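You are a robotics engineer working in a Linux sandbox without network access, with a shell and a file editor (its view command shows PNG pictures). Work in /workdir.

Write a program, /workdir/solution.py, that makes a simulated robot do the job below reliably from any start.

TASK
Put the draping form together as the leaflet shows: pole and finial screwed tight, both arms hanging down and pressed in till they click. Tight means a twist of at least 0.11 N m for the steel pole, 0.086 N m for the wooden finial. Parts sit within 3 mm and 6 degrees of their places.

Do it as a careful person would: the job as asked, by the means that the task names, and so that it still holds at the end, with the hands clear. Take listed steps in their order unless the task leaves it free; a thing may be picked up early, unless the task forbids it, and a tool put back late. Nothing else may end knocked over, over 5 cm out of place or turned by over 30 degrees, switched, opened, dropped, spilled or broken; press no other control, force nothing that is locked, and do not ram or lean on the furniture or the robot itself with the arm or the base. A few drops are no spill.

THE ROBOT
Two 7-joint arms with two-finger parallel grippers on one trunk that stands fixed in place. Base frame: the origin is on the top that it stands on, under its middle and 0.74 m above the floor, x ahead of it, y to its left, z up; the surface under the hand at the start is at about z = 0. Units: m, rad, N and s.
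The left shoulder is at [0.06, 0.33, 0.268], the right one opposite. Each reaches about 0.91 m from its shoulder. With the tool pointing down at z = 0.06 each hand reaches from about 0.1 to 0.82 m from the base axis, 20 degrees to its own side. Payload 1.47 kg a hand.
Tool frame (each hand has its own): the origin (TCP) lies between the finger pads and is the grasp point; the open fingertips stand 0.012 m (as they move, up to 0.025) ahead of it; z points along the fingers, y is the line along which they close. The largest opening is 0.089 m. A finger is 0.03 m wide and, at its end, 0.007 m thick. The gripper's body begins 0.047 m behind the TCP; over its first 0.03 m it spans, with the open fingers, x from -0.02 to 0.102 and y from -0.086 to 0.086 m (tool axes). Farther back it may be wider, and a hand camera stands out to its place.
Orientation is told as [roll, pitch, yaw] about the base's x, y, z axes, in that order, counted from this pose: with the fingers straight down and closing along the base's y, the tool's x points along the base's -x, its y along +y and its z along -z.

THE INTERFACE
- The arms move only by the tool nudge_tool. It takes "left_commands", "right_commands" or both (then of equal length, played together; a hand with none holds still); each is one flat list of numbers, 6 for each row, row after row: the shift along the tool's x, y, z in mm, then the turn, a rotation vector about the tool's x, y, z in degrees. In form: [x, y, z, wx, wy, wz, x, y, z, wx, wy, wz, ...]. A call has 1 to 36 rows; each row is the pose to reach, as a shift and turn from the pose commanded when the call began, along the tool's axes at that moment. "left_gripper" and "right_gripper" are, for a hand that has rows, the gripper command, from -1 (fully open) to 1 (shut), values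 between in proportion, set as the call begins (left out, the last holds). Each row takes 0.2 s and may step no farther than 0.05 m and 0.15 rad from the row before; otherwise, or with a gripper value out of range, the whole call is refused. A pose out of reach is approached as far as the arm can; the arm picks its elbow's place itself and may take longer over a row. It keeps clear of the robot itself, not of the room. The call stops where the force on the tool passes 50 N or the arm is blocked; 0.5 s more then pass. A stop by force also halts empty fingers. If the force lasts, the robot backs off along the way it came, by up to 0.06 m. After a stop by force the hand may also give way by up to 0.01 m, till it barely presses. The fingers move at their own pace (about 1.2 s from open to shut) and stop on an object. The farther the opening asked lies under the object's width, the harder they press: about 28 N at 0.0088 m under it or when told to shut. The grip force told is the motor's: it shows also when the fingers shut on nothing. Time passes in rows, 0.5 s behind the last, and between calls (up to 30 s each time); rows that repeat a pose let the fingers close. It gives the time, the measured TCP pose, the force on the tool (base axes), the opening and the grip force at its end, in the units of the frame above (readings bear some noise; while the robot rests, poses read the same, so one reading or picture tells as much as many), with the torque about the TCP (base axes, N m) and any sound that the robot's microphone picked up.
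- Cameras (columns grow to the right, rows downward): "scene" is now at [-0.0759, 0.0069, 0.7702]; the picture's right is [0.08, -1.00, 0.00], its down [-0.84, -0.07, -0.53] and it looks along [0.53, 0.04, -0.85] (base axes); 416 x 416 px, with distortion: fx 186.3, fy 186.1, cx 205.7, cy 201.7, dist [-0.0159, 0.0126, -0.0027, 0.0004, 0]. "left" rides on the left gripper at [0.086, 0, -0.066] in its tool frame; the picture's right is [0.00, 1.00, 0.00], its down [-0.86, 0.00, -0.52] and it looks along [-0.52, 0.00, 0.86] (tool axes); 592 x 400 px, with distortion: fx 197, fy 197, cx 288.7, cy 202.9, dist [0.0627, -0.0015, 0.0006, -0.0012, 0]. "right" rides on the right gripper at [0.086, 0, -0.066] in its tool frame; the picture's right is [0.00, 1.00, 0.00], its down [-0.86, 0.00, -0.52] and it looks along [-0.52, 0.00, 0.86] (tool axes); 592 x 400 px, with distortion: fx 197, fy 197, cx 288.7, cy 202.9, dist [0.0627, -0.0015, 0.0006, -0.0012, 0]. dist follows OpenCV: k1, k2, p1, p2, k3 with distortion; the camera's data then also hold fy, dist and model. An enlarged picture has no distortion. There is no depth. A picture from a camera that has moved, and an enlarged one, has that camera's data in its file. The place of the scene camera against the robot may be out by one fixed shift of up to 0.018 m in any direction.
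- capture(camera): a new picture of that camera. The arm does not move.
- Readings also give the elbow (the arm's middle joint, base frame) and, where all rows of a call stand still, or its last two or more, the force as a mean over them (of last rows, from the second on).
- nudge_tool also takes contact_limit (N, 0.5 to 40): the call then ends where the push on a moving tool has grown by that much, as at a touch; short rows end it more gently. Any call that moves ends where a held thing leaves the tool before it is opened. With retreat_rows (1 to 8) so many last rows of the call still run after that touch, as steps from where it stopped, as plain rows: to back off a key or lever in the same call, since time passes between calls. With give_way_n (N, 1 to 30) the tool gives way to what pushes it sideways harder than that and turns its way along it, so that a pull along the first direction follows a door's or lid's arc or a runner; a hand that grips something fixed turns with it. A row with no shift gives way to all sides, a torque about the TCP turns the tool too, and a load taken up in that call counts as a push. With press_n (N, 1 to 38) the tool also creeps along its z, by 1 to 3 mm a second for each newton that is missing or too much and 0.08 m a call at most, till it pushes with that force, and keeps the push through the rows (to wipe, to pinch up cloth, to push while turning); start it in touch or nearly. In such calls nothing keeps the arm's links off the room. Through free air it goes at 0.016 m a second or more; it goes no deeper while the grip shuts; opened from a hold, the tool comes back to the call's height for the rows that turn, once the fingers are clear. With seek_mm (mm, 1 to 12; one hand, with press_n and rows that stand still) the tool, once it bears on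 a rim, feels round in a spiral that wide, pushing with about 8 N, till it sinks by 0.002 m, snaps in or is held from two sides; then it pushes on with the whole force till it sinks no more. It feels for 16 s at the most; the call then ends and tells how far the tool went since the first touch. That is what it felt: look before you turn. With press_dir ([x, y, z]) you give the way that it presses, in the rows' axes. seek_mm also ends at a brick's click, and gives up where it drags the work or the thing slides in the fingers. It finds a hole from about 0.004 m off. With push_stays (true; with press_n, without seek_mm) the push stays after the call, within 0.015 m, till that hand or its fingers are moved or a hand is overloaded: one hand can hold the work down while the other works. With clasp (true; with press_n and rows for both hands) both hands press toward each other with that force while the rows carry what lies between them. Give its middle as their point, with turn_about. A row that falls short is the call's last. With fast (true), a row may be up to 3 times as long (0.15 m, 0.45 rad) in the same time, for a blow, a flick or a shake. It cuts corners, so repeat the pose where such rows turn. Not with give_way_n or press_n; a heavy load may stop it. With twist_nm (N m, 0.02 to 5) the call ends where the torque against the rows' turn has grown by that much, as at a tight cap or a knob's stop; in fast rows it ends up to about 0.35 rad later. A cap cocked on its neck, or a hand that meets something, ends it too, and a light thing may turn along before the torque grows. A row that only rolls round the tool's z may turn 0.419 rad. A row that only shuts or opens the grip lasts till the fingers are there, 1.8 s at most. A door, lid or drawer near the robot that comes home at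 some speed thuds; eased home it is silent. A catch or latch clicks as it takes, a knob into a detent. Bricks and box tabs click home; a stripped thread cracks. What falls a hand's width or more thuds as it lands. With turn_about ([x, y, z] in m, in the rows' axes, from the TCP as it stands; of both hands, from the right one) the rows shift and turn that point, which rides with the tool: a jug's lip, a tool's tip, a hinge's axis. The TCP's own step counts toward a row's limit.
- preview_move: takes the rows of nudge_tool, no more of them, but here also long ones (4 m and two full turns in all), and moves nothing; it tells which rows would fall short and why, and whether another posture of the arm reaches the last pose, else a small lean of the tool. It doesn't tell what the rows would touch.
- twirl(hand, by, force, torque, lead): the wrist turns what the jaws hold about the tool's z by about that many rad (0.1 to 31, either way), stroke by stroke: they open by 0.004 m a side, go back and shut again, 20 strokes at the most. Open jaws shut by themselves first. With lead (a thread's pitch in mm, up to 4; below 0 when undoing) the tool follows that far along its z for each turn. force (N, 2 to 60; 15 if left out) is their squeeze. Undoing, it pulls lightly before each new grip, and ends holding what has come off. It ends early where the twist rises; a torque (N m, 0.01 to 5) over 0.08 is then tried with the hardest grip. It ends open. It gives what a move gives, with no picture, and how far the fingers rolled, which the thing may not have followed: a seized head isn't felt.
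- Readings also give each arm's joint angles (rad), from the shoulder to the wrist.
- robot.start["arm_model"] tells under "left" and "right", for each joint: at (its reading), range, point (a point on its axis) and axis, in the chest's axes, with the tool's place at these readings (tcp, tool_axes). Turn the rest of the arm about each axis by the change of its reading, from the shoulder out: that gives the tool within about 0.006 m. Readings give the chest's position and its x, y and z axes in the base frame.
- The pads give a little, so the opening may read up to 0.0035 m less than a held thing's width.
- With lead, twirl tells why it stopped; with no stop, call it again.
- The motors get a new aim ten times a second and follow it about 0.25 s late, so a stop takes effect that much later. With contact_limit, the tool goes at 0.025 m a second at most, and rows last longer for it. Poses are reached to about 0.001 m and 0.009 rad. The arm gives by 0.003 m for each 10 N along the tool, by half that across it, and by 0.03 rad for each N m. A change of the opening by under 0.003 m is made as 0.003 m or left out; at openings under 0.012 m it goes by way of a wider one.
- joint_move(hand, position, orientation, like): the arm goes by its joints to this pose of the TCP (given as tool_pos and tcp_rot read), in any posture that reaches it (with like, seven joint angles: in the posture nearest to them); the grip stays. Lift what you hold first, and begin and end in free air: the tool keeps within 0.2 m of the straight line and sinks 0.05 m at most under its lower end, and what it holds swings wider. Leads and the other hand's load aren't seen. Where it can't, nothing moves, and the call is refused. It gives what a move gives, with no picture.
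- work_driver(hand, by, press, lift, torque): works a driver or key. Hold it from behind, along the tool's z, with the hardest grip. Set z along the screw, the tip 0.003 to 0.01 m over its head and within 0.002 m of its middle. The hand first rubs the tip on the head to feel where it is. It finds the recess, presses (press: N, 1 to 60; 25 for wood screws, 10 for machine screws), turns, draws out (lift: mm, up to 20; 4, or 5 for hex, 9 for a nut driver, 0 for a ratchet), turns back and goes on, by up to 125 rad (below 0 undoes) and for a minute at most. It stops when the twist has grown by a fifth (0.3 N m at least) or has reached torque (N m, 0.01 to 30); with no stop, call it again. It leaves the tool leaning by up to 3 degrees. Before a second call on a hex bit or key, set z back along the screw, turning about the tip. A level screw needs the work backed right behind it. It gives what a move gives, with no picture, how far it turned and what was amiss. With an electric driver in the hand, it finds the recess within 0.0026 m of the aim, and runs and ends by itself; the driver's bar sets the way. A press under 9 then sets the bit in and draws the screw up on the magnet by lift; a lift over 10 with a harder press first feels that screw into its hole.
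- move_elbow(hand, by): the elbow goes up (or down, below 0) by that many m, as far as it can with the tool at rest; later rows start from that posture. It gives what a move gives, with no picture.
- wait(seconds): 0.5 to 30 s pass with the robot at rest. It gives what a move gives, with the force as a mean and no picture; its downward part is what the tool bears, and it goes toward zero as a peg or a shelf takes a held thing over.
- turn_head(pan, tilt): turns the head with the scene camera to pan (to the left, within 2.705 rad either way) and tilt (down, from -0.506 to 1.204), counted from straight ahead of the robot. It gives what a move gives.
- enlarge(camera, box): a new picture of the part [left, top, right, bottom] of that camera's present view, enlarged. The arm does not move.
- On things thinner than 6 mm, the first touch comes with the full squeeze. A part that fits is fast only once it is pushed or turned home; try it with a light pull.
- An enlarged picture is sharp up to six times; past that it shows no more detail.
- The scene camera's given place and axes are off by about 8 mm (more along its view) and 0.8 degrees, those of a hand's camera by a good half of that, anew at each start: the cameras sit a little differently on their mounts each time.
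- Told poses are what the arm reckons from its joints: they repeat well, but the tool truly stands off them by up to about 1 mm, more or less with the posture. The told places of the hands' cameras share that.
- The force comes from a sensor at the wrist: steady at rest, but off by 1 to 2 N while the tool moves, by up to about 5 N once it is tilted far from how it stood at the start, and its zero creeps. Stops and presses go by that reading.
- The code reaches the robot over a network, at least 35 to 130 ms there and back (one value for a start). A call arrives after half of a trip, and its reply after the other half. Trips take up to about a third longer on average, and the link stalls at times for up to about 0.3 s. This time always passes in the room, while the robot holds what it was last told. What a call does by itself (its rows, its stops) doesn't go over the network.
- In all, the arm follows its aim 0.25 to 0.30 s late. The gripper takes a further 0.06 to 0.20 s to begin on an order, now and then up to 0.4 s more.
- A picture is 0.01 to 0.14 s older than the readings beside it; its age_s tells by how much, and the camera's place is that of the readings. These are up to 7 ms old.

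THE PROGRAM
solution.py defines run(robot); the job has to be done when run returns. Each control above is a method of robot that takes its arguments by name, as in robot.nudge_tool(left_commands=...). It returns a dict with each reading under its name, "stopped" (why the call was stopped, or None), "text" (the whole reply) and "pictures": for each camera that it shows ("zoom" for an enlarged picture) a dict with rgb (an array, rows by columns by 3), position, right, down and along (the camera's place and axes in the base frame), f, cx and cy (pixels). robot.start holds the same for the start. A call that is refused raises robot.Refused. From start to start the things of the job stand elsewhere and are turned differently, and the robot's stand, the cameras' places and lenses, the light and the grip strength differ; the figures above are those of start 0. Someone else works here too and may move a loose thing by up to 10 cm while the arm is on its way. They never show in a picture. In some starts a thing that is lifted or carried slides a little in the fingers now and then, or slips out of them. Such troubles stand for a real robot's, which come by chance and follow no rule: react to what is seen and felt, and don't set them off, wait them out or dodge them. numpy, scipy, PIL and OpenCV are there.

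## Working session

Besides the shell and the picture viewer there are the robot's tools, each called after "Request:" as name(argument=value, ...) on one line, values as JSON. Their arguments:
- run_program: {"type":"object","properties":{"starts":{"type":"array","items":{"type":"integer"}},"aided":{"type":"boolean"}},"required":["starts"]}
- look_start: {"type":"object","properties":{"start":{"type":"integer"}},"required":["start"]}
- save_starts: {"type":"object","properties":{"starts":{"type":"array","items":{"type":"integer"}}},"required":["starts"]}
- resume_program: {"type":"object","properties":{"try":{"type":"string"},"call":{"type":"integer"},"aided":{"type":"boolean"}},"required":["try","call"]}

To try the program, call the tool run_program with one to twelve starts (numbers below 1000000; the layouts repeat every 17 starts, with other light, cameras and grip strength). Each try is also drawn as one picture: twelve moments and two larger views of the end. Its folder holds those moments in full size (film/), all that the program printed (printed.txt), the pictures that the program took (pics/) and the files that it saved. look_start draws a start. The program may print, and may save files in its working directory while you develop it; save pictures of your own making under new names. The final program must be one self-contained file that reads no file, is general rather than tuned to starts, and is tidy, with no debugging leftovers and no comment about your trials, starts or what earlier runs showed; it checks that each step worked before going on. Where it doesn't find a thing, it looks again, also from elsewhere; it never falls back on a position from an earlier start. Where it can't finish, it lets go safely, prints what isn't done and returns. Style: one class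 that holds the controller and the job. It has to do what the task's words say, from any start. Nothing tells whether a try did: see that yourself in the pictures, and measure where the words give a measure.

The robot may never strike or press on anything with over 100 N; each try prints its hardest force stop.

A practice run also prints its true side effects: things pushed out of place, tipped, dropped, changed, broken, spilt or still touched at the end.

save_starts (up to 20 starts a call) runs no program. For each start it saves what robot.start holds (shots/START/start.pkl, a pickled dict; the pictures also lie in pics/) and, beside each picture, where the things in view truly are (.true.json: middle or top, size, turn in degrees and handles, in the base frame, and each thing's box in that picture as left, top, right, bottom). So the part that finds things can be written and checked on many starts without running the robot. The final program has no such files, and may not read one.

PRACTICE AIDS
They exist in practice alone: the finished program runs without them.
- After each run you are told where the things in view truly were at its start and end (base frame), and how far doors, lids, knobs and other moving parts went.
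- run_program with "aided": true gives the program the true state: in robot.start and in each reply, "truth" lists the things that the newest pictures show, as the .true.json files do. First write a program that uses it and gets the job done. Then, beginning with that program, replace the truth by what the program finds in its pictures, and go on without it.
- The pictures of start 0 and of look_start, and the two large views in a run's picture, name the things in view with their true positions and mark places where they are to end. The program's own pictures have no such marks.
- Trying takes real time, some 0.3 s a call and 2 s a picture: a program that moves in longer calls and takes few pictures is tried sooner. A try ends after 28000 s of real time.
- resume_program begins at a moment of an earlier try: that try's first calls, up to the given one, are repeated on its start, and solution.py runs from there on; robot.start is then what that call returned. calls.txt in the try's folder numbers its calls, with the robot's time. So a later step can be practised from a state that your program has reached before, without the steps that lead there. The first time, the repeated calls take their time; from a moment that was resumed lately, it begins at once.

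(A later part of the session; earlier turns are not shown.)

```bash
cd /workdir; cat src/00_head.py src/05_shapes.py src/07_parts.py src/10_class.py
```

```text
"""Puts the draping form together: pole, pincushion, cage, torso, neck plate, finial and both arms."""
from types import SimpleNamespace

import cv2
import numpy as np
from scipy import ndimage
from scipy.spatial.transform import Rotation

HANDS = ('left', 'right')
OTHER = {'left': 'right', 'right': 'left'}
X, Y, Z = np.eye(3)
DEG = np.pi / 180
MM = 1e-3
FULL_OPENING = 0.089
PLAY = 0.012


# Poses are 4 x 4 matrices; lengths are in metres and angles in radians.

def unit(vector):
    vector = np.asarray(vector, float)
    return vector / np.maximum(np.linalg.norm(vector, axis=-1, keepdims=True), 1e-12)


def shift(*offset):
    pose = np.eye(4)
    pose[:3, 3] = offset[0] if len(offset) == 1 else offset
    return pose


def turn(rotation_vector):
    pose = np.eye(4)
    pose[:3, :3] = Rotation.from_rotvec(np.array(rotation_vector, float)).as_matrix()
    return pose


def frame(origin, z_axis, y_hint):
    """The pose with this origin and z axis whose y axis lies nearest to the hint."""
    pose = shift(origin)
    pose[:3, 2] = unit(z_axis)
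    pose[:3, 0] = unit(np.cross(y_hint, pose[:3, 2]))
    pose[:3, 1] = np.cross(pose[:3, 2], pose[:3, 0])
    return pose


def inverse(pose):
    return np.linalg.inv(pose)


def place(pose, points):
    return np.asarray(points, float) @ pose[:3, :3].T + pose[:3, 3]


def rotation_vector(pose):
    return Rotation.from_matrix(pose[..., :3, :3]).as_rotvec()


def heading(angle):
    return np.array([np.cos(angle), np.sin(angle), 0.0])


def bearing(vector):
    return float(np.arctan2(vector[1], vector[0]))


def roll_pitch_yaw(pose):
    yaw = bearing(pose[:3, 0])
    rest = turn(-Z * yaw) @ pose
    return [bearing((rest[1, 1], -rest[1, 2])), bearing((rest[0, 0], -rest[2, 0])), yaw]


def angle_between(first, second):
    return float(np.arccos(np.clip(unit(first) @ unit(second), -1, 1)))


def blend(first, second, share):
    """The pose that share of the straight way from the first pose to the second."""
    step = inverse(first) @ second
    return first @ shift(step[:3, 3] * share) @ turn(rotation_vector(step) * share)


def cylinder(low, high, radius, pose=np.eye(4)):
    """A solid for collision checks: its pose, half sizes and the rounding of its upright edges."""
    return pose @ shift(0, 0, (low + high) / 2), (0, 0, (high - low) / 2), radius


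def box(low, high, pose=np.eye(4)):
    low, high = np.array(low, float), np.array(high, float)
    return pose @ shift((low + high) / 2), tuple((high - low) / 2), 0


def fingertip_reach(opening):
    """How far the fingertips stand ahead of the TCP; they swing forward as they close."""
    return 0.012 + 0.055 * (np.sqrt(1 - ((opening / 2 - 0.009) / 0.055) ** 2) - 0.764)


FINGERS_DOWN = np.diag([-1.0, 1.0, -1.0, 1.0])
HAND_CAMERA = frame((0.086, 0, -0.066), (-0.5183, 0, 0.8552), (-0.8552, 0, -0.5183))

# The right arm as balls (link, x, y, z, radius), stretched upward and counted from its shoulder.
ARM_BALLS = np.array([
    (0, 0, 0, -.24, .064), (0, 0, 0, -.16, .052), (1, 0, 0, -.08, .052), (1, 0, 0, 0, .06), (1, 0, .05, 0, .055),
    (2, 0, .097, 0, .058), (2, 0, .097, .06, .052), (2, 0, .095, .125, .056), (2, 0, .05, .135, .048),
    (2, 0, 0, .15, .052), (3, .005, 0, .22, .05), (3, .0525, 0, .293, .058), (4, .0525, -.075, .293, .056),
    (4, .015, -.08, .345, .05), (4, -.025, -.07, .39, .053), (4, -.025, 0, .41, .052), (5, -.025, 0, .47, .048),
    (5, -.025, -.005, .525, .048), (5, -.025, -.05, .575, .04), (5, -.025, -.06, .6355, .042),
    (6, -.025, 0, .6355, .047), (6, -.065, 0, .655, .05), (6, -.101, 0, .635, .047), (6, -.101, 0, .69, .045)])

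# The gripper's body, camera and fittings as balls (x, y, z, radius) in the tool frame.
HAND_BALLS = np.array(
    [(0, y, -.067, .027) for y in (-.028, 0, .028)] + [(0, y, -.098, .033) for y in (-.022, .022)]
    + [(0, y, -.132, .038) for y in (-.014, .014)] + [(0, y, -.165, .04) for y in (-.012, .012)]
    + [(.091, 0, -.08, .019), (.07, 0, -.096, .011), (.05, 0, -.11, .012)]
    + [(-.044, y, z, .015) for y in (-.008, .008) for z in (-.088, -.107)])

# The post that carries the head.
POST = [cylinder(0, .09, .055), box((-.16, -.036, .08), (.062, .036, .11)),
        box((-.018, -.018, 0), (.018, .018, .66), shift(0, 0, .1) @ turn(-Y * 13.5 * DEG)),
        box((-.22, -.08, .68), (-.04, .08, .86))]



def loft(rings, crease=30 * DEG):
    """A skin over closed rings of points: its triangles, and its edges with the normals on either side."""
    rings = np.asarray(rings, float)
    after = np.roll(rings, -1, axis=1)
    normals = unit(np.cross(after[1:] - rings[:-1], rings[1:] - after[:-1]))
    triangles = np.concatenate([np.stack([rings[:-1], after[:-1], after[1:]], 2),
                                np.stack([rings[:-1], after[1:], rings[1:]], 2)]).reshape(-1, 3, 3)
    edges = np.concatenate([np.stack([rings[1:-1], after[1:-1], normals[:-1], normals[1:]], 2),
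                            np.stack([rings[:-1], rings[1:], np.roll(normals, 1, axis=1), normals], 2)]).reshape(-1, 4, 3)
    return SimpleNamespace(triangles=triangles, edges=edges,
                           sharp=(edges[:, 2] * edges[:, 3]).sum(axis=1) < np.cos(crease))


def lathe(profile, pose=np.eye(4), sides=32, crease=30 * DEG):
    """A turned shape from (radius, height) pairs in mm, listed from the bottom outward and up."""
    angles = np.arange(sides) * 2 * np.pi / sides
    return loft([place(pose, np.c_[radius * np.cos(angles), radius * np.sin(angles), np.full(sides, height)] * MM)
                 for radius, height in profile], crease)


def slab(low, high, pose=np.eye(4)):
    """A box between two corners given in mm."""
    corners = np.array([(low[0], low[1]), (high[0], low[1]), (high[0], high[1]), (low[0], high[1])], float)
    middle = np.tile(corners.mean(axis=0), (4, 1))
    return loft([place(pose, np.c_[ring, np.full(4, height)] * MM)
                 for ring, height in ((middle, low[2]), (corners, low[2]), (corners, high[2]), (middle, high[2]))])


def joined(*skins):
    return SimpleNamespace(**{field: np.concatenate([getattr(skin, field) for skin in skins])
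                              for field in ('triangles', 'edges', 'sharp')})

def moved(skin, pose):
    edges = np.concatenate([place(pose, skin.edges[:, :2]), skin.edges[:, 2:] @ pose[:3, :3].T], axis=1)
    return SimpleNamespace(triangles=place(pose, skin.triangles), edges=edges, sharp=skin.sharp)


def rod(start, end, radius):
    start, end = np.array(start, float), np.array(end, float)
    length = np.linalg.norm(end - start)
    return lathe([(radius, 0), (radius, length)], frame(start * MM, end - start, (.3, 1, 0)), sides=6, crease=np.pi)


def hoop(radius, height, across, upward, sides=32):
    angles = np.arange(10) * np.pi / 4
    return lathe(np.c_[radius + across * np.cos(angles), height + upward * np.sin(angles)], sides=sides, crease=np.pi)


def torso_body():
    """The torso's skin: oval sections with the bust on the side of -y."""
    angles = np.arange(36) * np.pi / 18
    rings = []
    for z, width, depth in (
            (0, 0, 0), (0, 55.8, 39.4), (20, 57.7, 40.7), (40, 54.2, 37.9), (60, 48.1, 33.3), (85, 39.8, 27.1),
            (100, 40.1, 27.8), (120, 44.5, 31), (131, 46.9, 32.6), (142, 48.8, 34.2), (153, 50.2, 34.9),
            (165, 51.7, 32.9), (185, 52.3, 26.4), (200, 50.8, 21.5), (209, 39, 18.6), (215, 24.6, 18.4),
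            (221, 18, 17.9), (230, 17.3, 17.3), (245.3, 17, 17), (245.3, 0, 0)):
        x, y = width * np.cos(angles), depth * np.sin(angles)
        bust = 12.6 * np.exp(-((np.abs(x) - 20.2) / 14.75) ** 2 - ((z - 142.7) / 17.55) ** 2)
        rings.append(np.c_[x, y - bust * (y < 0), np.full(len(x), z)] * MM)
    return loft(rings, 50 * DEG)


def circle_of_balls(count, distance, height, radius):
    return [(*(distance * heading(2 * np.pi * index / count) + height * Z), radius) for index in range(count)]


def part(skins, solids, balls=(), colour='steel', grain=3, rests=(np.eye(4),), period=360):
    """A thing: its looks, its solids for keeping clear of it, and balls round it for when it is carried.

    The grain is how finely it is searched for, in mm. It can come to rest in the attitudes of rests, and
    upright it looks the same again after a turn by the period, in degrees."""
    skin = joined(*skins)
    points = np.unique(skin.triangles.reshape(-1, 3).round(4), axis=0)
    first, second, third = skin.triangles.transpose(1, 0, 2)
    areas = np.linalg.norm(np.cross(second - first, third - first), axis=1)
    random = np.random.default_rng(0)
    chosen = skin.triangles[random.choice(len(areas), 48, p=areas / areas.sum())]
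    middle = (points.min(axis=0) + points.max(axis=0)) / 2
    return SimpleNamespace(
        skin=skin, solids=solids, balls=balls, colour=colour, grain=grain * MM, rests=rests, period=period * DEG,
        points=points, middle=middle, radius=np.linalg.norm(points - middle, axis=1).max(),
        samples=np.einsum('nk,nka->na', random.dirichlet((1, 1, 1), 48), chosen))


def tipped(*angles):
    return [turn(Y * angle * DEG) for angle in angles]


# Colours as the logarithms of red over green, blue over green and green, less those of the table; and their spreads.
COLOURS = {
    'table': ((0, 0, -.1), (.055, .035, .45)), 'linen': ((.21, -.28, .1), (.11, .06, .45)),
    'paper': ((.21, -.14, .35), (.055, .04, .3)), 'wood': ((.47, -.36, -.55), (.12, .14, .55)),
    'brass': ((.44, -1.15, -.1), (.14, .28, .7)), 'velvet': ((1.05, 0, -.85), (.25, .13, .5)),
    'iron': ((.15, -.1, -1), (.07, .06, .4)), 'steel': ((.1, -.06, -.4), (.1, .07, .7))}

TABLE_SIZE = np.array([1.4, 0.85])
LEAN = shift(0, -.0965, .007) @ turn(-X * 30 * DEG)
SOCKETS = [turn(Z * side) @ frame((.064, 0, .186), -X, Y) for side in (0, np.pi)]
LIMB = shift(0, 0, -.0129) @ turn(Y * 86.8 * DEG)
PARTS = {
    'foot': part(
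        [lathe([(0, 0), (69.5, 0), (69.5, 6.5), (46.3, 13.6), (20.6, 18.4), (18.3, 22.2), (15.1, 29.7), (0, 29.7)],
               sides=48, crease=50 * DEG), lathe([(4, 29.7), (4, 39), (3, 42.5), (0, 42.5)], sides=16, crease=50 * DEG)],
        [cylinder(0, .012, .07), cylinder(0, .018, .05), cylinder(0, .043, .02)], colour='iron', grain=5, period=0),
    'pole': part(
        [lathe([(0, 0), (12.4, 0), (12.4, 15), (7.5, 15), (7.5, 124.5), (5, 124.5), (5, 202.8), (3.5, 205.3), (0, 205.3)],
               sides=24, crease=50 * DEG)],
        [cylinder(0, .015, .0125), cylinder(0, .125, .0075), cylinder(0, .206, .005)],
        [(0, 0, .01, .014)] + [(0, 0, z, .009) for z in np.arange(.035, .2, .02)], rests=tipped(0, 92.3), period=0),
    'ring': part(
        [lathe([(9, 7), (9, 0), (27.1, 0), (27.1, 7), (9, 7)]), hoop(18.1, 13.4, 9.4, 10.9)],
        [cylinder(0, .024, .0275)], circle_of_balls(8, .016, .012, .013), 'velvet', rests=tipped(0, 180), period=0),
    'cage': part(
        [lathe([(5.6, 70), (5.6, 62.2), (12.1, 62.2), (12.1, 78), (6.8, 78), (5.6, 76.8), (5.6, 70)], sides=24, crease=40 * DEG),
         hoop(46.6, 57.5, 2, 2), hoop(56.8, 1.9, 2, 2)]
        + [rod(inner * heading(angle) + high * Z, outer * heading(angle) + low * Z, 1.9)
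           for angle in np.arange(6) * np.pi / 3 for inner, high, outer, low in ((11, 66.2, 46.6, 57.5), (46.6, 57.5, 56.8, 1.9))],
        [cylinder(0, .03, .059), cylinder(0, .062, .053), cylinder(0, .078, .0125)],
        circle_of_balls(10, .041, .014, .02) + circle_of_balls(8, .033, .046, .02), period=60),
    'plate': part(
        [lathe([(3.5, 4), (3.5, 0), (18.6, 0), (16.5, 8.3), (15.8, 9), (4.1, 9), (3.5, 8.4), (3.5, 4)], crease=35 * DEG)],
        [cylinder(0, .009, .0187)], circle_of_balls(6, .012, .005, .008), 'brass', 2, tipped(0, 180), 0),
    'finial': part(
        [lathe([(3.4, 8), (3.4, 1), (4.1, 0), (9, 0), (9.6, .6), (7, 10.1), (12, 16), (13.55, 23.1), (11.6, 31.1),
                (7, 35.5), (3.85, 38.6), (2, 41.3), (0, 41.8)], crease=42 * DEG)],
        [cylinder(0, .042, .007), cylinder(0, .01, .0096), cylinder(.014, .034, .0136)],
        [(0, 0, .006, .011), (0, 0, .025, .017)], 'wood', 2, tipped(0, 80, 133), 0),
    'torso': part(
        [torso_body(), lathe([(2.9, 245.3), (2.9, 260.5), (1.6, 262), (0, 262)], sides=12, crease=60 * DEG)]
        + [lathe([(0, 8), (4.25, 8), (4.25, 1), (5, 0), (13.6, 0), (14.2, 2), (16.5, 8), (16.5, 22)], socket) for socket in SOCKETS],
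        [(shift(0, 0, .03), (.017, 0, .03), .041), (shift(0, 0, .09), (.014, 0, .03), .033),
         (shift(0, -.005, .145), (.014, 0, .027), .041), (shift(0, 0, .191), (.042, 0, .02), .028),
         cylinder(.2, .246, .0185), cylinder(.24, .262, .003)],
        [(x, 0, z, radius) for side in (-1, 1) for x, z, radius in (
            (side * .02, .04, .042), (side * .012, .09, .033), (side * .015, .14, .045), (side * .04, .187, .03))]
        + [(0, 0, .232, .023)] + [(1.7 * x, y, z, r) for x, y, z, r in circle_of_balls(8, .024, .014, .018)],
        'linen', 6),
    'arm': part(
        [lathe([(0, -169), (6.85, -169), (9.6, -130), (10.75, -105), (10.5, -85), (12.05, -45), (13.2, -15), (13.4, 2),
                (12.8, 5.5), (11.5, 9), (7.9, 13.2), (4.3, 15.2), (0, 15.9)], LIMB, sides=24, crease=50 * DEG),
         lathe([(10.8, -4.1), (10.8, 0), (4, 0), (4, 7.7), (2.8, 9.1), (0, 9.1)], sides=20, crease=50 * DEG)],
        [cylinder(-.085, .016, .0133, LIMB), cylinder(-.169, -.085, .011, LIMB), cylinder(-.004, .009, .006)],
        [(*place(LIMB, (0, 0, z)), .014) for z in np.linspace(-.16, .003, 9)] + [(0, 0, .003, .008)], 'linen', 5,
        [turn(Y * -2.1 * DEG) @ turn(X * roll * DEG) @ turn(Y * 3.2 * DEG) for roll in (-30, 30)]),
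    'block': part([slab((-60, -35, 0), (60, 35, 16))], [box((-.06, -.035, 0), (.06, .035, .0145)),
                                                       box((-.04, -.01, 0), (.045, .01, .03))], colour='wood', grain=4, period=180),
    'leaflet': part([slab((-210, 0, 0), (210, 4, 297), LEAN), slab((-210, -90, 0), (210, 96, 3))],
                    [box((-.215, -.008, -.01), (.215, .02, .3), LEAN), box((-.215, -.02, 0), (.215, .1, .13))],
                    colour='paper', grain=14),
    'outline': SimpleNamespace(solids=[cylinder(0, .39, .072), cylinder(0, .47, .02)]),
}
THINGS = ('foot', 'leaflet', 'torso', 'block', 'pole', 'cage', 'ring', 'finial', 'plate', 'arm 1', 'arm 2')
ORDER = ('pole', 'ring', 'cage', 'torso', 'plate', 'finial', 'arm 1', 'arm 2')
TOP_HEAVY = ('pole', 'torso')
VANTAGES = (('scene', None), ('left', (.2, .08, 0)), ('left', (.25, .32, 0)), ('left', (.45, .1, 0)),
            ('right', (.2, -.15, 0)), ('right', (.45, -.25, 0)))

# Where a part that lies on its side is held to tip it up: height along its axis, width, and depth behind the fingertips.
TIPPING = {'finial': (.023, .027, .006), 'pole': (.08, .015, .005), 'ring': (.012, .054, .008), 'plate': (.004, .036, .005)}


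AROUND = np.arange(24) * np.pi / 12


def grip(height, width, depth, tilt=0, aside=0, turns=AROUND, penalty=0, at=np.eye(4)):
    """Ways to hold a thing, from all the sides in turns, at a point that lies depth behind the fingertips.

    The hand leans by tilt, camera up if that is positive; aside moves the point along the pads to their lower edge."""
    tool = shift(0, 0, height) @ FINGERS_DOWN @ turn(Y * tilt * DEG) @ shift(
        aside * np.sign(tilt), 0, depth - fingertip_reach(width))
    return SimpleNamespace(tools=np.array([at @ turn(Z * angle) @ tool for angle in turns]), width=width, penalty=penalty)


GRIPS = {
    'pole': [grip(.2053, .010, .038)],
    'collar': [grip(.0105, .025, .005, tilt, .009) for tilt in (-42, -52, 60, 72)],
    'ring': [grip(.012, .054, .006, -41, .006), grip(.012, .054, .006, 61, .004)],
    'cage': [grip(.0735, .024, .0045, tilt, .008, AROUND[::4]) for tilt in (35, -35, 50)],
    'torso': [grip(.2453, .034, .022)] + [grip(.235, .034, .010, tilt, .004, penalty=1) for tilt in (30, -30)],
    'plate': [grip(.009, .036, .0075)] + [grip(.0045, .036, .001, tilt, .011, penalty=8) for tilt in (25, -25, 40, -40)],
    'finial': [grip(.023, .027, .015)],
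    'stop': [grip(.187, 0, 0, side * tilt, -.015 * (tilt < 90), [np.pi * (side < 0)], at=turn(Z * angle) @ shift(.049, 0, 0))
             for tilt in (50, 70, 90) for side in (1, -1) for angle in AROUND if abs(np.sin(angle)) > 0.7],
    'neck': [grip(.2453 - abs(tilt) * 6e-5, .037, .011, tilt, turns=np.array([-90, 90]) * DEG + skew * DEG, penalty=abs(skew) / 15)
             for tilt in (0, 30, -30, 55, -55, 80, -80) for skew in (0, 15, -15, 30, -30)],
    'shoulder': [grip(-.003, .026, .007, side * tilt, -.005 * np.cos(tilt * DEG), [np.pi * (side < 0)], (90 - tilt) / 20,
                      at=frame((0, 0, -.0129), X, Y)) for tilt in (90, 70, 50) for side in (1, -1)],
}

# For a disc that lies upside down: how one hand picks it up, and how the other takes it over from the far side.
TURNOVERS = {'ring': (grip(.012, .054, .009, at=shift(0, 0, .024) @ turn(X * np.pi)), grip(.012, .054, .009, turns=[np.pi / 2])),
             'plate': (grip(.009, .036, .0075, at=shift(0, 0, .009) @ turn(X * np.pi)), grip(.009, .036, .0075, turns=[np.pi / 2]))}

POLE_SHOULDER = 0.1095
THREADS = {'pole': 0.0034, 'finial': 0.006}

# For each part of the stack: what it sits on and how high, and how far above its seat it meets that part's tip.
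SEATS = {'pole': ('foot', .030, .0125), 'ring': ('pole', .015, .1903), 'cage': ('pole', .0623, .0808),
         'torso': ('pole', .1403, .065), 'plate': ('torso', .2453, .0167), 'finial': ('torso', .2543, .0077)}



class Setback(Exception):
    """A step did not work out as it should."""


class DrapingFormJob:
    """Sees, plans and moves both arms to put the draping form together."""

    def __init__(self, robot):
        self.robot = robot
        self.now = {key: value for key, value in robot.start.items() if key != 'pictures'}
        self.random = np.random.default_rng(0)
        self.arms = {hand: self.read_arm(hand) for hand in HANDS}
        self.aims = {hand: self.tool(hand) for hand in HANDS}
        self.mounts = {camera: np.eye(4) for camera in (*HANDS, 'scene')}
        self.lenses = dict(robot.start['pictures'])
        self.things = {}
        self.form = ['foot']
        self.held = {hand: None for hand in HANDS}
        self.girths = {hand: 0.0 for hand in HANDS}
        self.table = np.eye(4)
        self.walls = []
        self.lost = set()
        self.dropped = set()
        self.overviews = {}
        self.hints = {hand: self.joints(hand) for hand in HANDS}
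        self.pressing = None
        self.berths = dict(self.aims)
        self.shunned = {hand: [] for hand in HANDS}

    def note(self, *words):
        pass

    @staticmethod
    def kind(name):
        return PARTS[name.split()[0]]
```

```bash
cd /workdir; cat src/20_robot.py
```

```text
    # ---- Talking to the robot ----

    def call(self, control, **arguments):
        reply = getattr(self.robot, control)(**arguments)
        self.now.update({key: value for key, value in reply.items() if key != 'pictures'})
        for hand, load in self.held.items():
            if load is not None and self.opening(hand) < 0.6 * self.girths[hand]:
                self.held[hand], self.aims[hand] = None, self.tool(hand)
                self.things[load[0]] = self.fallen(load[0], self.tool(hand) @ load[1])
                self.dropped.add(load[0])
                raise Setback(f'the {load[0]} slipped out of the fingers')
        return reply

    def tool(self, hand):
        rotation = np.eye(4)
        rotation[:3, :3] = Rotation.from_euler('xyz', self.now[hand + '_tcp_rot']).as_matrix()
        return shift(self.now[hand + '_tool_pos']) @ rotation @ FINGERS_DOWN

    def joints(self, hand):
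        return np.array(self.now[hand + '_joint angles'], float)

    def opening(self, hand):
        return self.now[hand + '_grip_width']

    def force(self, hand):
        return np.array(self.now[hand + '_force'], float)

    def nudge(self, hand, rows, **options):
        """Plays rows, given as poses in the tool's present frame, and keeps track of where the arm is aimed."""
        numbers = [np.r_[row[:3, 3] / MM, rotation_vector(row) / DEG] for row in rows]
        reply = self.call('nudge_tool', **{hand + '_commands': np.ravel(numbers).tolist()}, **options)
        self.aim_at(hand, self.aims[hand] @ rows[-1])
        if reply['stopped'] or 'press_n' in options:
            self.aims[hand][:3, 3] = self.tool(hand)[:3, 3]
        return reply

    def aim_at(self, hand, pose):
        error = inverse(pose) @ self.tool(hand)
        near = np.linalg.norm(error[:3, 3]) < 0.03 and np.linalg.norm(rotation_vector(error)) < 0.025
        self.aims[hand] = pose.copy() if near else self.tool(hand)
        if np.linalg.norm(error[:3, 3]) > 0.004:
            self.aims[hand][:3, 3] = self.tool(hand)[:3, 3]

    def glide(self, hand, goal, step=0.02, rest=0, **options):
        """Moves the tool straight to a pose; the reply tells whether something stopped it."""
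        way = inverse(self.aims[hand]) @ goal
        count = int(np.ceil(max(np.linalg.norm(way[:3, 3]) / step, np.linalg.norm(rotation_vector(way)) / 0.1, 1)))
        rows = [blend(np.eye(4), way, min(index / count, 1)) for index in range(1, count + rest + 1)]
        while True:
            reply = self.nudge(hand, rows[:36], **options)
            if len(rows) <= 36 or reply['stopped']:
                return reply
            rows = [inverse(rows[35]) @ row for row in rows[36:]]

    def slide(self, hand, offset, **options):
        """Shifts the tool by an offset in the base frame."""
        return self.glide(hand, shift(offset) @ self.aims[hand], **options)

    def slide_both(self, offsets):
        """Shifts both tools at once, each by a small offset in the base frame."""
        reply = self.call('nudge_tool', **{
            hand + '_commands': np.r_[offset @ self.aims[hand][:3, :3] / MM, 0, 0, 0].tolist() * 2
            for hand, offset in offsets.items()})
        for hand, offset in offsets.items():
            self.aims[hand] = shift(offset) @ self.aims[hand]
        return reply

    def rest(self, hand):
        return self.nudge(hand, [np.eye(4)] * 2)

    def steer(self, hand, point, target, slack=0.5 * MM):
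        """Brings a point that rides with the tool onto a target, as nearly as the friction in the joints allows."""
        for share in (1, 0.8, 0.6):
            error = target - place(self.tool(hand), point)
            if np.linalg.norm(error) < slack:
                break
            self.slide(hand, share * error, step=0.01, rest=1)

    def set_opening(self, hand, width):
        command = float(np.clip(1 - 2 * width / FULL_OPENING, -1, 1))
        return self.nudge(hand, [np.eye(4)], **{hand + '_gripper': command})

    # ---- Kinematics ----

    def read_arm(self, hand):
        """The arm's joints as twists about its stretched posture."""
        model = self.now['arm_model'][hand]
        chest = shift(self.now['chest position'])
        chest[:3, :3] = np.array(self.now['chest axes']).T
        tool = shift(model['tcp'])
        tool[:3, :3] = Rotation.from_matrix(np.array(model['tool_axes']).T).as_matrix()
        undo, points, axes, twists = chest, [], [], []
        for point, axis, angle in zip(model['point'], unit(model['axis']), model['at']):
            points.append(place(undo, point))
            axes.append(undo[:3, :3] @ axis)
            undo = undo @ shift(point) @ turn(-angle * axis) @ inverse(shift(point))
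            twist = np.zeros((4, 4))
            twist[:3, :3] = np.cross(np.eye(3), axes[-1])
            twist[:3, 3] = np.cross(points[-1], axes[-1])
            twists.append(twist)
        mirror = np.array([1, 1 if hand == 'right' else -1, 1])
        limits = np.array(model['range'])
        limits[1, 0] = max(limits[1, 0], -1.3)
        return SimpleNamespace(points=np.array(points), axes=np.array(axes), twists=np.array(twists),
                               tool=undo @ tool, limits=limits,
                               balls=points[0] + ARM_BALLS[:, 1:4] * mirror)

    def links(self, hand, postures):
        """For each posture, how each link has moved from the stretched one; the last entry is the tool's pose."""
        arm = self.arms[hand]
        poses = np.empty((len(postures), 9, 4, 4))
        poses[:, 0] = np.eye(4)
        for joint, twist in enumerate(arm.twists):
            angle = postures[:, joint, None, None]
            poses[:, joint + 1] = poses[:, joint] @ (
                np.eye(4) + np.sin(angle) * twist + (1 - np.cos(angle)) * (twist @ twist))
        poses[:, 8] = poses[:, 7] @ arm.tool
        return poses

    def solve(self, hand, goals, postures, rounds):
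        """Moves each posture to its goal; gives the postures, which of them arrived and how freely they move."""
        arm = self.arms[hand]
        postures, busy = postures.copy(), np.arange(len(postures))
        freedom = np.zeros(len(postures))
        for _ in range(rounds):
            poses = self.links(hand, postures[busy])
            tool = poses[:, 8]
            error = np.c_[goals[busy, :3, 3] - tool[:, :3, 3],
                          0.25 * rotation_vector(goals[busy, :3, :3] @ tool[:, :3, :3].transpose(0, 2, 1))]
            axes = np.einsum('njab,jb->nja', poses[:, :7, :3, :3], arm.axes)
            points = np.einsum('njab,jb->nja', poses[:, :7, :3, :3], arm.points) + poses[:, :7, :3, 3]
            jacobian = np.concatenate([np.cross(axes, tool[:, None, :3, 3] - points), 0.25 * axes], axis=2)
            square = jacobian.transpose(0, 2, 1) @ jacobian
            done = np.linalg.norm(error, axis=1) < 3e-4
            if done.any():
                freedom[busy[done]] = np.sqrt(np.maximum(np.linalg.eigvalsh(square[done])[:, 0], 1e-12))
            busy = busy[~done]
            if not len(busy):
                break
            step = (jacobian[~done] @ np.linalg.solve(square[~done] + 4e-4 * np.eye(6), error[~done, :, None]))[..., 0]
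            step *= np.minimum(1, 0.5 / np.abs(step).max(axis=1, keepdims=True))
            postures[busy] = np.clip(postures[busy] + step, arm.limits[:, 0] + 0.2, arm.limits[:, 1] - 0.2)
        return postures, freedom > 0, freedom

    def seeds(self, hand, goals, count):
        """Starting postures for each goal: the present one, the last one planned, and random ones with the elbow up."""
        arm = self.arms[hand]
        wrist = goals[:, :3, 3] - 0.25 * goals[:, :3, 2] - arm.points[0]
        seeds = self.random.uniform((-.9, -.8, -.9, .8, -2.8, -1.2, -2.8), (.9, .8, .9, 2.6, 2.8, 2.6, 2.8),
                                    (len(goals), count, 7))
        seeds[:, :, 0] += np.arctan2(wrist[:, 1], wrist[:, 0])[:, None] * arm.axes[0, 2]
        seeds[:, 0], seeds[:, 1] = self.joints(hand), self.hints[hand]
        return seeds

    # ---- Keeping clear ----

    def hand_balls(self, opening, load=None):
        """Balls round the gripper in the tool frame, and which of them are meant to touch the work."""
        half, tip = opening / 2, fingertip_reach(opening)
        body = [ball for side in (-1, 1) for ball in (
            (0, side * (half + .009), tip - .05, .015), (0, side * (half * .5 + .022), -.046, .016),
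            (0, side * (half * .72 + .044), -.05 - half * .3, .012))]
        fingers = [(x, side * (half + y), tip - z, radius) for side in (-1, 1) for x in (-.008, .008)
                   for y, z, radius in ((.004, .007, .007), (.007, .019, .009), (.007, .033, .009))]
        if load is not None:
            name, grip = load
            balls = np.array(self.kind(name).balls, float)
            fingers += np.c_[place(grip, balls[:, :3]), balls[:, 3]].tolist()
        balls = np.vstack([HAND_BALLS, body, fingers])
        return balls, np.arange(len(balls)) >= len(balls) - len(fingers)

    def arm_balls(self, hand, postures, hand_balls):
        """Centres and radii of all balls of an arm, and the link of each."""
        link = np.r_[ARM_BALLS[:, 0].astype(int), np.full(len(hand_balls), 8)]
        poses = self.links(hand, postures)[:, link]
        local = np.vstack([self.arms[hand].balls, hand_balls[:, :3]])
        centres = np.einsum('nsab,sb->nsa', poses[..., :3, :3], local) + poses[..., :3, 3]
        return centres, np.r_[ARM_BALLS[:, 4], hand_balls[:, 3]], link

    def standing_balls(self, hand, posture=None, balls=None):
        """Centres and radii of an arm's balls, with its load, as it stands now or in the given posture."""
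        posture = self.joints(hand) if posture is None else posture
        balls = self.hand_balls(self.opening(hand), self.held[hand])[0] if balls is None else balls
        centres, radii, _ = self.arm_balls(hand, posture[None], balls)
        return centres[0], radii

    def scenery(self, things=None):
        """All solids as arrays, the table last, with the name of the thing that each belongs to."""
        solids = [('room', solid) for solid in POST + self.walls]
        if self.lost:
            height = max(self.kind(name).points[:, 2].max() for name in self.lost) + 0.016
            solids += [('unseen', box((.25, -.9, 0), (.9, .9, height))), ('unseen', box((.05, -.11, 0), (.9, .11, height)))]
        for name, pose in {**self.things, **(things or {})}.items():
            if pose is not None:
                solids += [(name, (pose @ local, half, rounding)) for local, half, rounding in self.kind(name).solids]
        solids.append(('table', box((-2, -2, -1), (2, 2, 0))))
        return SimpleNamespace(names=np.array([name for name, _ in solids]),
                               inward=np.array([inverse(solid[0])[:3] for _, solid in solids], np.float32),
                               halves=np.array([solid[1] for _, solid in solids], np.float32),
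                               roundings=np.array([solid[2] for _, solid in solids], np.float32))

    @staticmethod
    def distances(points, scenery):
        """The distance of each point from each solid, below zero inside."""
        flat = np.asarray(points, np.float32).reshape(-1, 3)
        x, y, z = (np.abs(flat @ scenery.inward[:, axis, :3].T + scenery.inward[:, axis, 3]) - scenery.halves[:, axis]
                   for axis in range(3))
        side = np.sqrt(np.maximum(x, 0) ** 2 + np.maximum(y, 0) ** 2) + np.minimum(np.maximum(x, y), 0)
        side -= scenery.roundings
        outside = np.sqrt(np.maximum(side, 0) ** 2 + np.maximum(z, 0) ** 2)
        return (outside + np.minimum(np.maximum(side, z), 0)).reshape(*np.shape(points)[:-1], -1)

    def situation(self, hand, opening=None, load='as now', touching=(), things=None, other='as now'):
        """What a hand has to keep clear of. Its fingers and load may touch the things named in touching.

        Other gives the balls of the other arm; None stands for as much of it as cannot get out of the way."""
        load = self.held[hand] if isinstance(load, str) else load
        balls, working = self.hand_balls(self.opening(hand) if opening is None else opening, load)
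        scenery = self.scenery(things)
        return SimpleNamespace(
            hand=hand, balls=balls, working=working, scenery=scenery, close=bool(touching),
            allowed=100 * np.outer(working, np.isin(scenery.names, touching)).astype(np.float32),
            other=self.standing_balls(OTHER[hand]) if isinstance(other, str) else other or self.column(OTHER[hand]),
            meeting='hand' in touching, tall=any(name in TOP_HEAVY for name in (*touching[:1], *(load or ())[:1])))

    def column(self, hand):
        """The balls round the part of an arm that stays where it is."""
        return self.arms[hand].balls[:4], ARM_BALLS[:4, 4]

    def hand_room(self, situation, tools):
        """The room that the gripper alone has to spare at each of these poses."""
        balls = situation.balls
        centres = np.einsum('nab,sb->nsa', tools[:, :3, :3], balls[:, :3]) + tools[:, None, :3, 3]
        room = (self.distances(centres, situation.scenery) + situation.allowed).min(axis=2)
        gaps = self.gaps(centres, situation.other[0]) - situation.other[1]
        room = np.minimum(room, gaps.min(axis=2) + 100 * situation.working * situation.meeting - 0.004)
        return (room - balls[:, 3]).min(axis=1) - (0.002 if situation.close else 0.02)

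    @staticmethod
    def gaps(first, second):
        square = (first ** 2).sum(-1)[..., None] + (second ** 2).sum(-1)[..., None, :]
        return np.sqrt(np.maximum(square - 2 * first @ np.swapaxes(second, -1, -2), 0))

    def room(self, situation, postures):
        """The room that the whole arm has to spare in each posture, beyond its safety margins."""
        if len(postures) > 200:
            return np.concatenate([self.room(situation, postures[start:start + 200])
                                   for start in range(0, len(postures), 200)])
        centres, radii, link = self.arm_balls(situation.hand, postures, situation.balls)
        moving = np.flatnonzero((link >= 2) & (link < 8))
        room = self.distances(centres[:, moving], situation.scenery).min(axis=2) - 0.02
        gaps = self.gaps(centres[:, moving], situation.other[0]) - situation.other[1]
        room = np.minimum(room, gaps.min(axis=2) - 0.025)
        room = (room - radii[moving]).min(axis=1)
        inner = np.flatnonzero(link <= 5)
        apart = (link[:, None] - link[inner] >= 3) & ((link[:, None] > 5) | (link[inner] <= 1) | (link[:, None] == 5))
        margin = 0.02 + (link[:, None] == 8) * np.array([.009, .009, 0, 0, 0, -.015])[link[inner]]
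        own = self.gaps(centres, centres[:, inner]) - radii[:, None] - radii[inner] - margin
        tools = self.links(situation.hand, postures)[:, 8]
        return np.minimum.reduce([room, own[:, apart].min(axis=1), self.hand_room(situation, tools)])

    # ---- Planning ----

    def rate(self, hand, tracks, situations, tries=14):
        """Finds the best posture for each track, a row of tool poses with one situation for each.

        Gives the postures at the first pose and their costs, which are infinite where no posture can follow."""
        tracks = np.array(tracks)
        best, costs = np.zeros((max(len(tracks), 1), 7)), np.full(max(len(tracks), 1), np.inf)
        if not len(tracks):
            return best, costs
        rooms = np.min([self.hand_room(situation, tracks[:, index]) for index, situation in enumerate(situations)], 0)
        owner = np.flatnonzero(rooms > 0)
        if not len(owner):
            return best, costs
        tries = max(tries, 3 * tries // len(owner))
        postures, owner = self.seeds(hand, tracks[owner, 0], tries).reshape(-1, 7), np.repeat(owner, tries)
        first, worst = None, np.zeros(len(owner))
        limits = self.arms[hand].limits
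        for index, situation in enumerate(situations):
            moved, fine, freedom = self.solve(hand, tracks[owner, index], postures, 15 if index else 40)
            if index:
                fine &= np.abs(moved - postures).max(axis=1) < 0.9
            room = np.full(len(owner), -1.0)
            if fine.any():
                room[fine] = self.room(situation, moved[fine])
            slack = np.minimum(moved - limits[:, 0], limits[:, 1] - moved).min(axis=1)
            worst = np.maximum(worst, 2 * np.maximum(1 - room / 0.03, 0) ** 2 + 6 * np.maximum(0.6 - slack, 0)
                               + 60 * np.maximum(0.07 - freedom, 0) + np.maximum(np.abs(moved[:, 2]) - 1, 0)
                               + 1.5 * (moved[:, 5] < 0))
            keep = (room > 0) & (freedom > 0.02) & ~(situation.tall & (moved[:, 5] < 0.3))
            first = (moved if first is None else first)[keep]
            postures, owner, worst = moved[keep], owner[keep], worst[keep]
            if not len(owner):
                return best, costs
        total = worst + 0.15 * np.abs(first - self.joints(hand)) @ (1.5, 1.5, 1.5, 1, 1, 1, 0.5)
        for posture in self.shunned[hand]:
            total += 1.5 * (np.abs(postures - posture)[:, :6].max(axis=1) < 0.5)
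        for index in np.argsort(-total):
            best[owner[index]], costs[owner[index]] = first[index], total[index]
        return best, costs

    def lean(self, hand, postures):
        """For each posture, the turn that would bring a load upright that must not swing in the fingers."""
        if self.held[hand] is None or self.held[hand][0] not in TOP_HEAVY or self.load_pose(hand)[2, 2] < 0.9:
            return np.zeros((len(postures), 3))
        up = self.links(hand, postures)[:, 8, :3, :3] @ self.held[hand][1][:3, 2]
        return unit(np.cross(up, Z)) * np.arccos(np.clip(up[:, 2:], -1, 1))

    def levelled(self, hand, postures):
        """The nearest postures in which such a load hangs upright."""
        lean = self.lean(hand, postures)
        if not lean.any():
            return postures
        tools = self.links(hand, postures)[:, 8]
        tools[:, :3, :3] = Rotation.from_rotvec(lean).as_matrix() @ tools[:, :3, :3]
        return self.solve(hand, tools, postures, 6)[0]

    def find_path(self, situation, start, goal):
        """A free way through joint space, as a short list of postures; empty if there is none."""
        weights = np.array([0.7, 0.7, 0.55, 0.55, 0.35, 0.35, 0.15])
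        ends = np.minimum(self.room(situation, np.array([start, goal])), 0) - 1e-4
        limits = self.arms[situation.hand].limits + (0.2, -0.2)

        def free_part(first, second):
            count = int(np.linalg.norm((second - first) * weights) / 0.015) + 2
            postures = self.levelled(situation.hand, first + np.linspace(0, 1, count)[1:, None] * (second - first))
            least = sum(end * (np.linalg.norm((postures - posture) * weights, axis=1) < 0.12)
                        for end, posture in zip(ends, (start, goal)))
            blocked = np.flatnonzero((self.room(situation, postures) < least)
                                     | (np.abs(np.diff(postures, axis=0, prepend=[first])).max(axis=1) > 0.5)
                                     | (np.linalg.norm(self.lean(situation.hand, postures), axis=1) > 0.1))
            return postures[:max(blocked[0] - 1, 0)] if len(blocked) else postures, not len(blocked)

        def trace(tree, index):
            return [] if index < 0 else trace(tree, tree[index][1]) + [tree[index][0]]

        def grow(tree, target, longest):
            lengths = np.linalg.norm((np.array([node for node, _ in tree]) - target) * weights, axis=1)
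            near = int(lengths.argmin())
            share = min(1, longest / max(lengths[near], 1e-9))
            postures, whole = free_part(tree[near][0], tree[near][0] + share * (target - tree[near][0]))
            if len(postures):
                tree.append((postures[-1], near))
            return len(postures) > 0, whole and share == 1

        if free_part(start, goal)[1]:
            return [start, goal]
        trees = [(start, -1)], [(goal, -1)]
        for attempt in range(500):
            target = start + self.random.uniform() * (goal - start) + self.random.normal(0, 0.5 + attempt / 200, 7)
            tree, opposite = trees[attempt % 2], trees[1 - attempt % 2]
            if grow(tree, np.clip(target, *limits.T), 0.35)[0] and grow(opposite, tree[-1][0], 9)[1]:
                break
        else:
            return []
        path = trace(trees[0], len(trees[0]) - 1) + trace(trees[1], len(trees[1]) - 1)[::-1][1:]
        for _ in range(2):
            inner = [first + share * (second - first) for first, second in zip(path, path[1:]) for share in (0, 1 / 3, 2 / 3)]
            dense = [path[0], *self.levelled(situation.hand, np.array(inner[1:])), path[-1]]
            path, index = [dense[0]], 0
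            while index < len(dense) - 1:
                index = next((far for far in range(len(dense) - 1, index + 1, -1)
                              if free_part(dense[index], dense[far])[1]), index + 1)
                path.append(dense[index])
            path.reverse()
        return path

    def legs(self, hand, first, second):
        """Splits a joint move until the tool stays near the straight line, and its load upright, in each piece."""
        postures = first + np.linspace(0, 1, 13)[:, None] * (second - first)
        points = self.links(hand, postures)[:, 8, :3, 3]
        stray = np.linalg.norm(points - np.linspace(points[0], points[-1], 13), axis=1).max()
        sink = min(points[0, 2], points[-1, 2]) - points[:, 2].min()
        lean = np.linalg.norm(self.lean(hand, postures), axis=1)
        span = np.abs(second - first).max()
        if span < 0.15 or (stray < 0.1 and sink < 0.025 and span < 1.6 and lean.max() < max(lean[0], lean[-1]) + 0.05):
            return [second]
        middle = self.levelled(hand, postures[6:7])[0]
        return self.legs(hand, first, middle) + self.legs(hand, middle, second)

    def travel(self, hand, posture, goal=None):
        """Takes the arm round all obstacles to a posture; tells whether it got there."""
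        for berth, insist in ((0.015, False), (0.04, False), (0.015, True), (0, True), (0, True)):
            situation = self.situation(hand)
            situation.scenery.roundings += berth
            path = self.find_path(situation, self.joints(hand), posture)
            stops = [stop for first, second in zip(path, path[1:]) for stop in self.legs(hand, first, second)]
            if stops and all(self.swing(hand, stop, goal if stop is stops[-1] else None, insist) for stop in stops):
                return True
        return False

    def swing(self, hand, posture, pose, insist):
        """One joint move; tells whether the arm ended as planned. If it is refused, insisting makes it in short rows."""
        pose = self.links(hand, posture[None])[0, 8] if pose is None else pose
        try:
            reply = self.call('joint_move', hand=hand, position=pose[:3, 3].tolist(), like=posture.tolist(),
                              orientation=roll_pitch_yaw(pose @ FINGERS_DOWN))
        except self.robot.Refused as refusal:
            self.note('REFUSED', insist, self.joints(hand), posture)
            stops = np.linspace(self.joints(hand), posture, int(np.abs(posture - self.joints(hand)).max() / 0.15) + 2)[1:]
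            return insist and all(self.arrived(hand, stop, self.glide(hand, tool, step=0.03))
                                  for stop, tool in zip(stops, [*self.links(hand, stops)[:-1, 8], pose]))
        self.aim_at(hand, pose)
        return self.arrived(hand, posture, reply)

    def arrived(self, hand, posture, reply):
        """Whether a move through free air has left the whole arm where it was planned to be."""
        self.berths[hand] = self.aims[hand].copy()
        planned, reached = (self.standing_balls(hand, angles)[0] for angles in (posture, None))
        if reply['stopped'] or np.abs(planned - reached).max() > 0.03: self.note('STRAYED', reply['stopped'], posture, self.joints(hand))
        if reply['stopped']:
            raise Setback(f'the {hand} arm was stopped on its way')
        return np.abs(planned - reached).max() < 0.03

    def go_to_best(self, hand, tracks, situations, penalties=0):
        """Travels to the first pose of the cheapest track that can be reached and gives its index, or None."""
        postures, costs = self.rate(hand, tracks, situations, 14 if len(tracks) > 60 else 28)
        costs = costs + penalties
        self.note('  best', hand, len(costs), np.isfinite(costs).sum(), costs.min(), postures[costs.argmin()])
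        for index in np.argsort(costs)[:5]:
            if np.isfinite(costs[index]) and self.travel(hand, postures[index], tracks[index][0]):
                return index
        return None

    def track_balls(self, hand, tracks, situations, penalties=0, tries=28):
        """The cost of following the cheapest of the tracks, and the balls of the arm all along it."""
        postures, costs = self.rate(hand, tracks, situations, tries)
        best = np.argmin(costs + penalties)
        if not np.isfinite(costs[best]):
            return np.inf, self.column(hand)
        self.hints[hand] = postures[best]
        postures = self.solve(hand, np.array(tracks[best]), np.tile(postures[best], (len(situations), 1)), 30)[0]
        centres, radii, _ = self.arm_balls(hand, postures, situations[-1].balls)
        return (costs + penalties)[best], (centres.reshape(-1, 3), np.tile(radii, len(postures)))

    def approach(self, hand, tracks, situations, penalties=0):
        """Like go_to_best, after the other hand has made way."""
        for situation in situations:
            situation.other = self.column(OTHER[hand])
        cost, balls = self.track_balls(hand, tracks, situations, penalties)
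        if not np.isfinite(cost):
            return None
        self.park(OTHER[hand], balls)
        for situation in situations:
            situation.other = self.standing_balls(OTHER[hand])
        return self.go_to_best(hand, tracks, situations, penalties)
```

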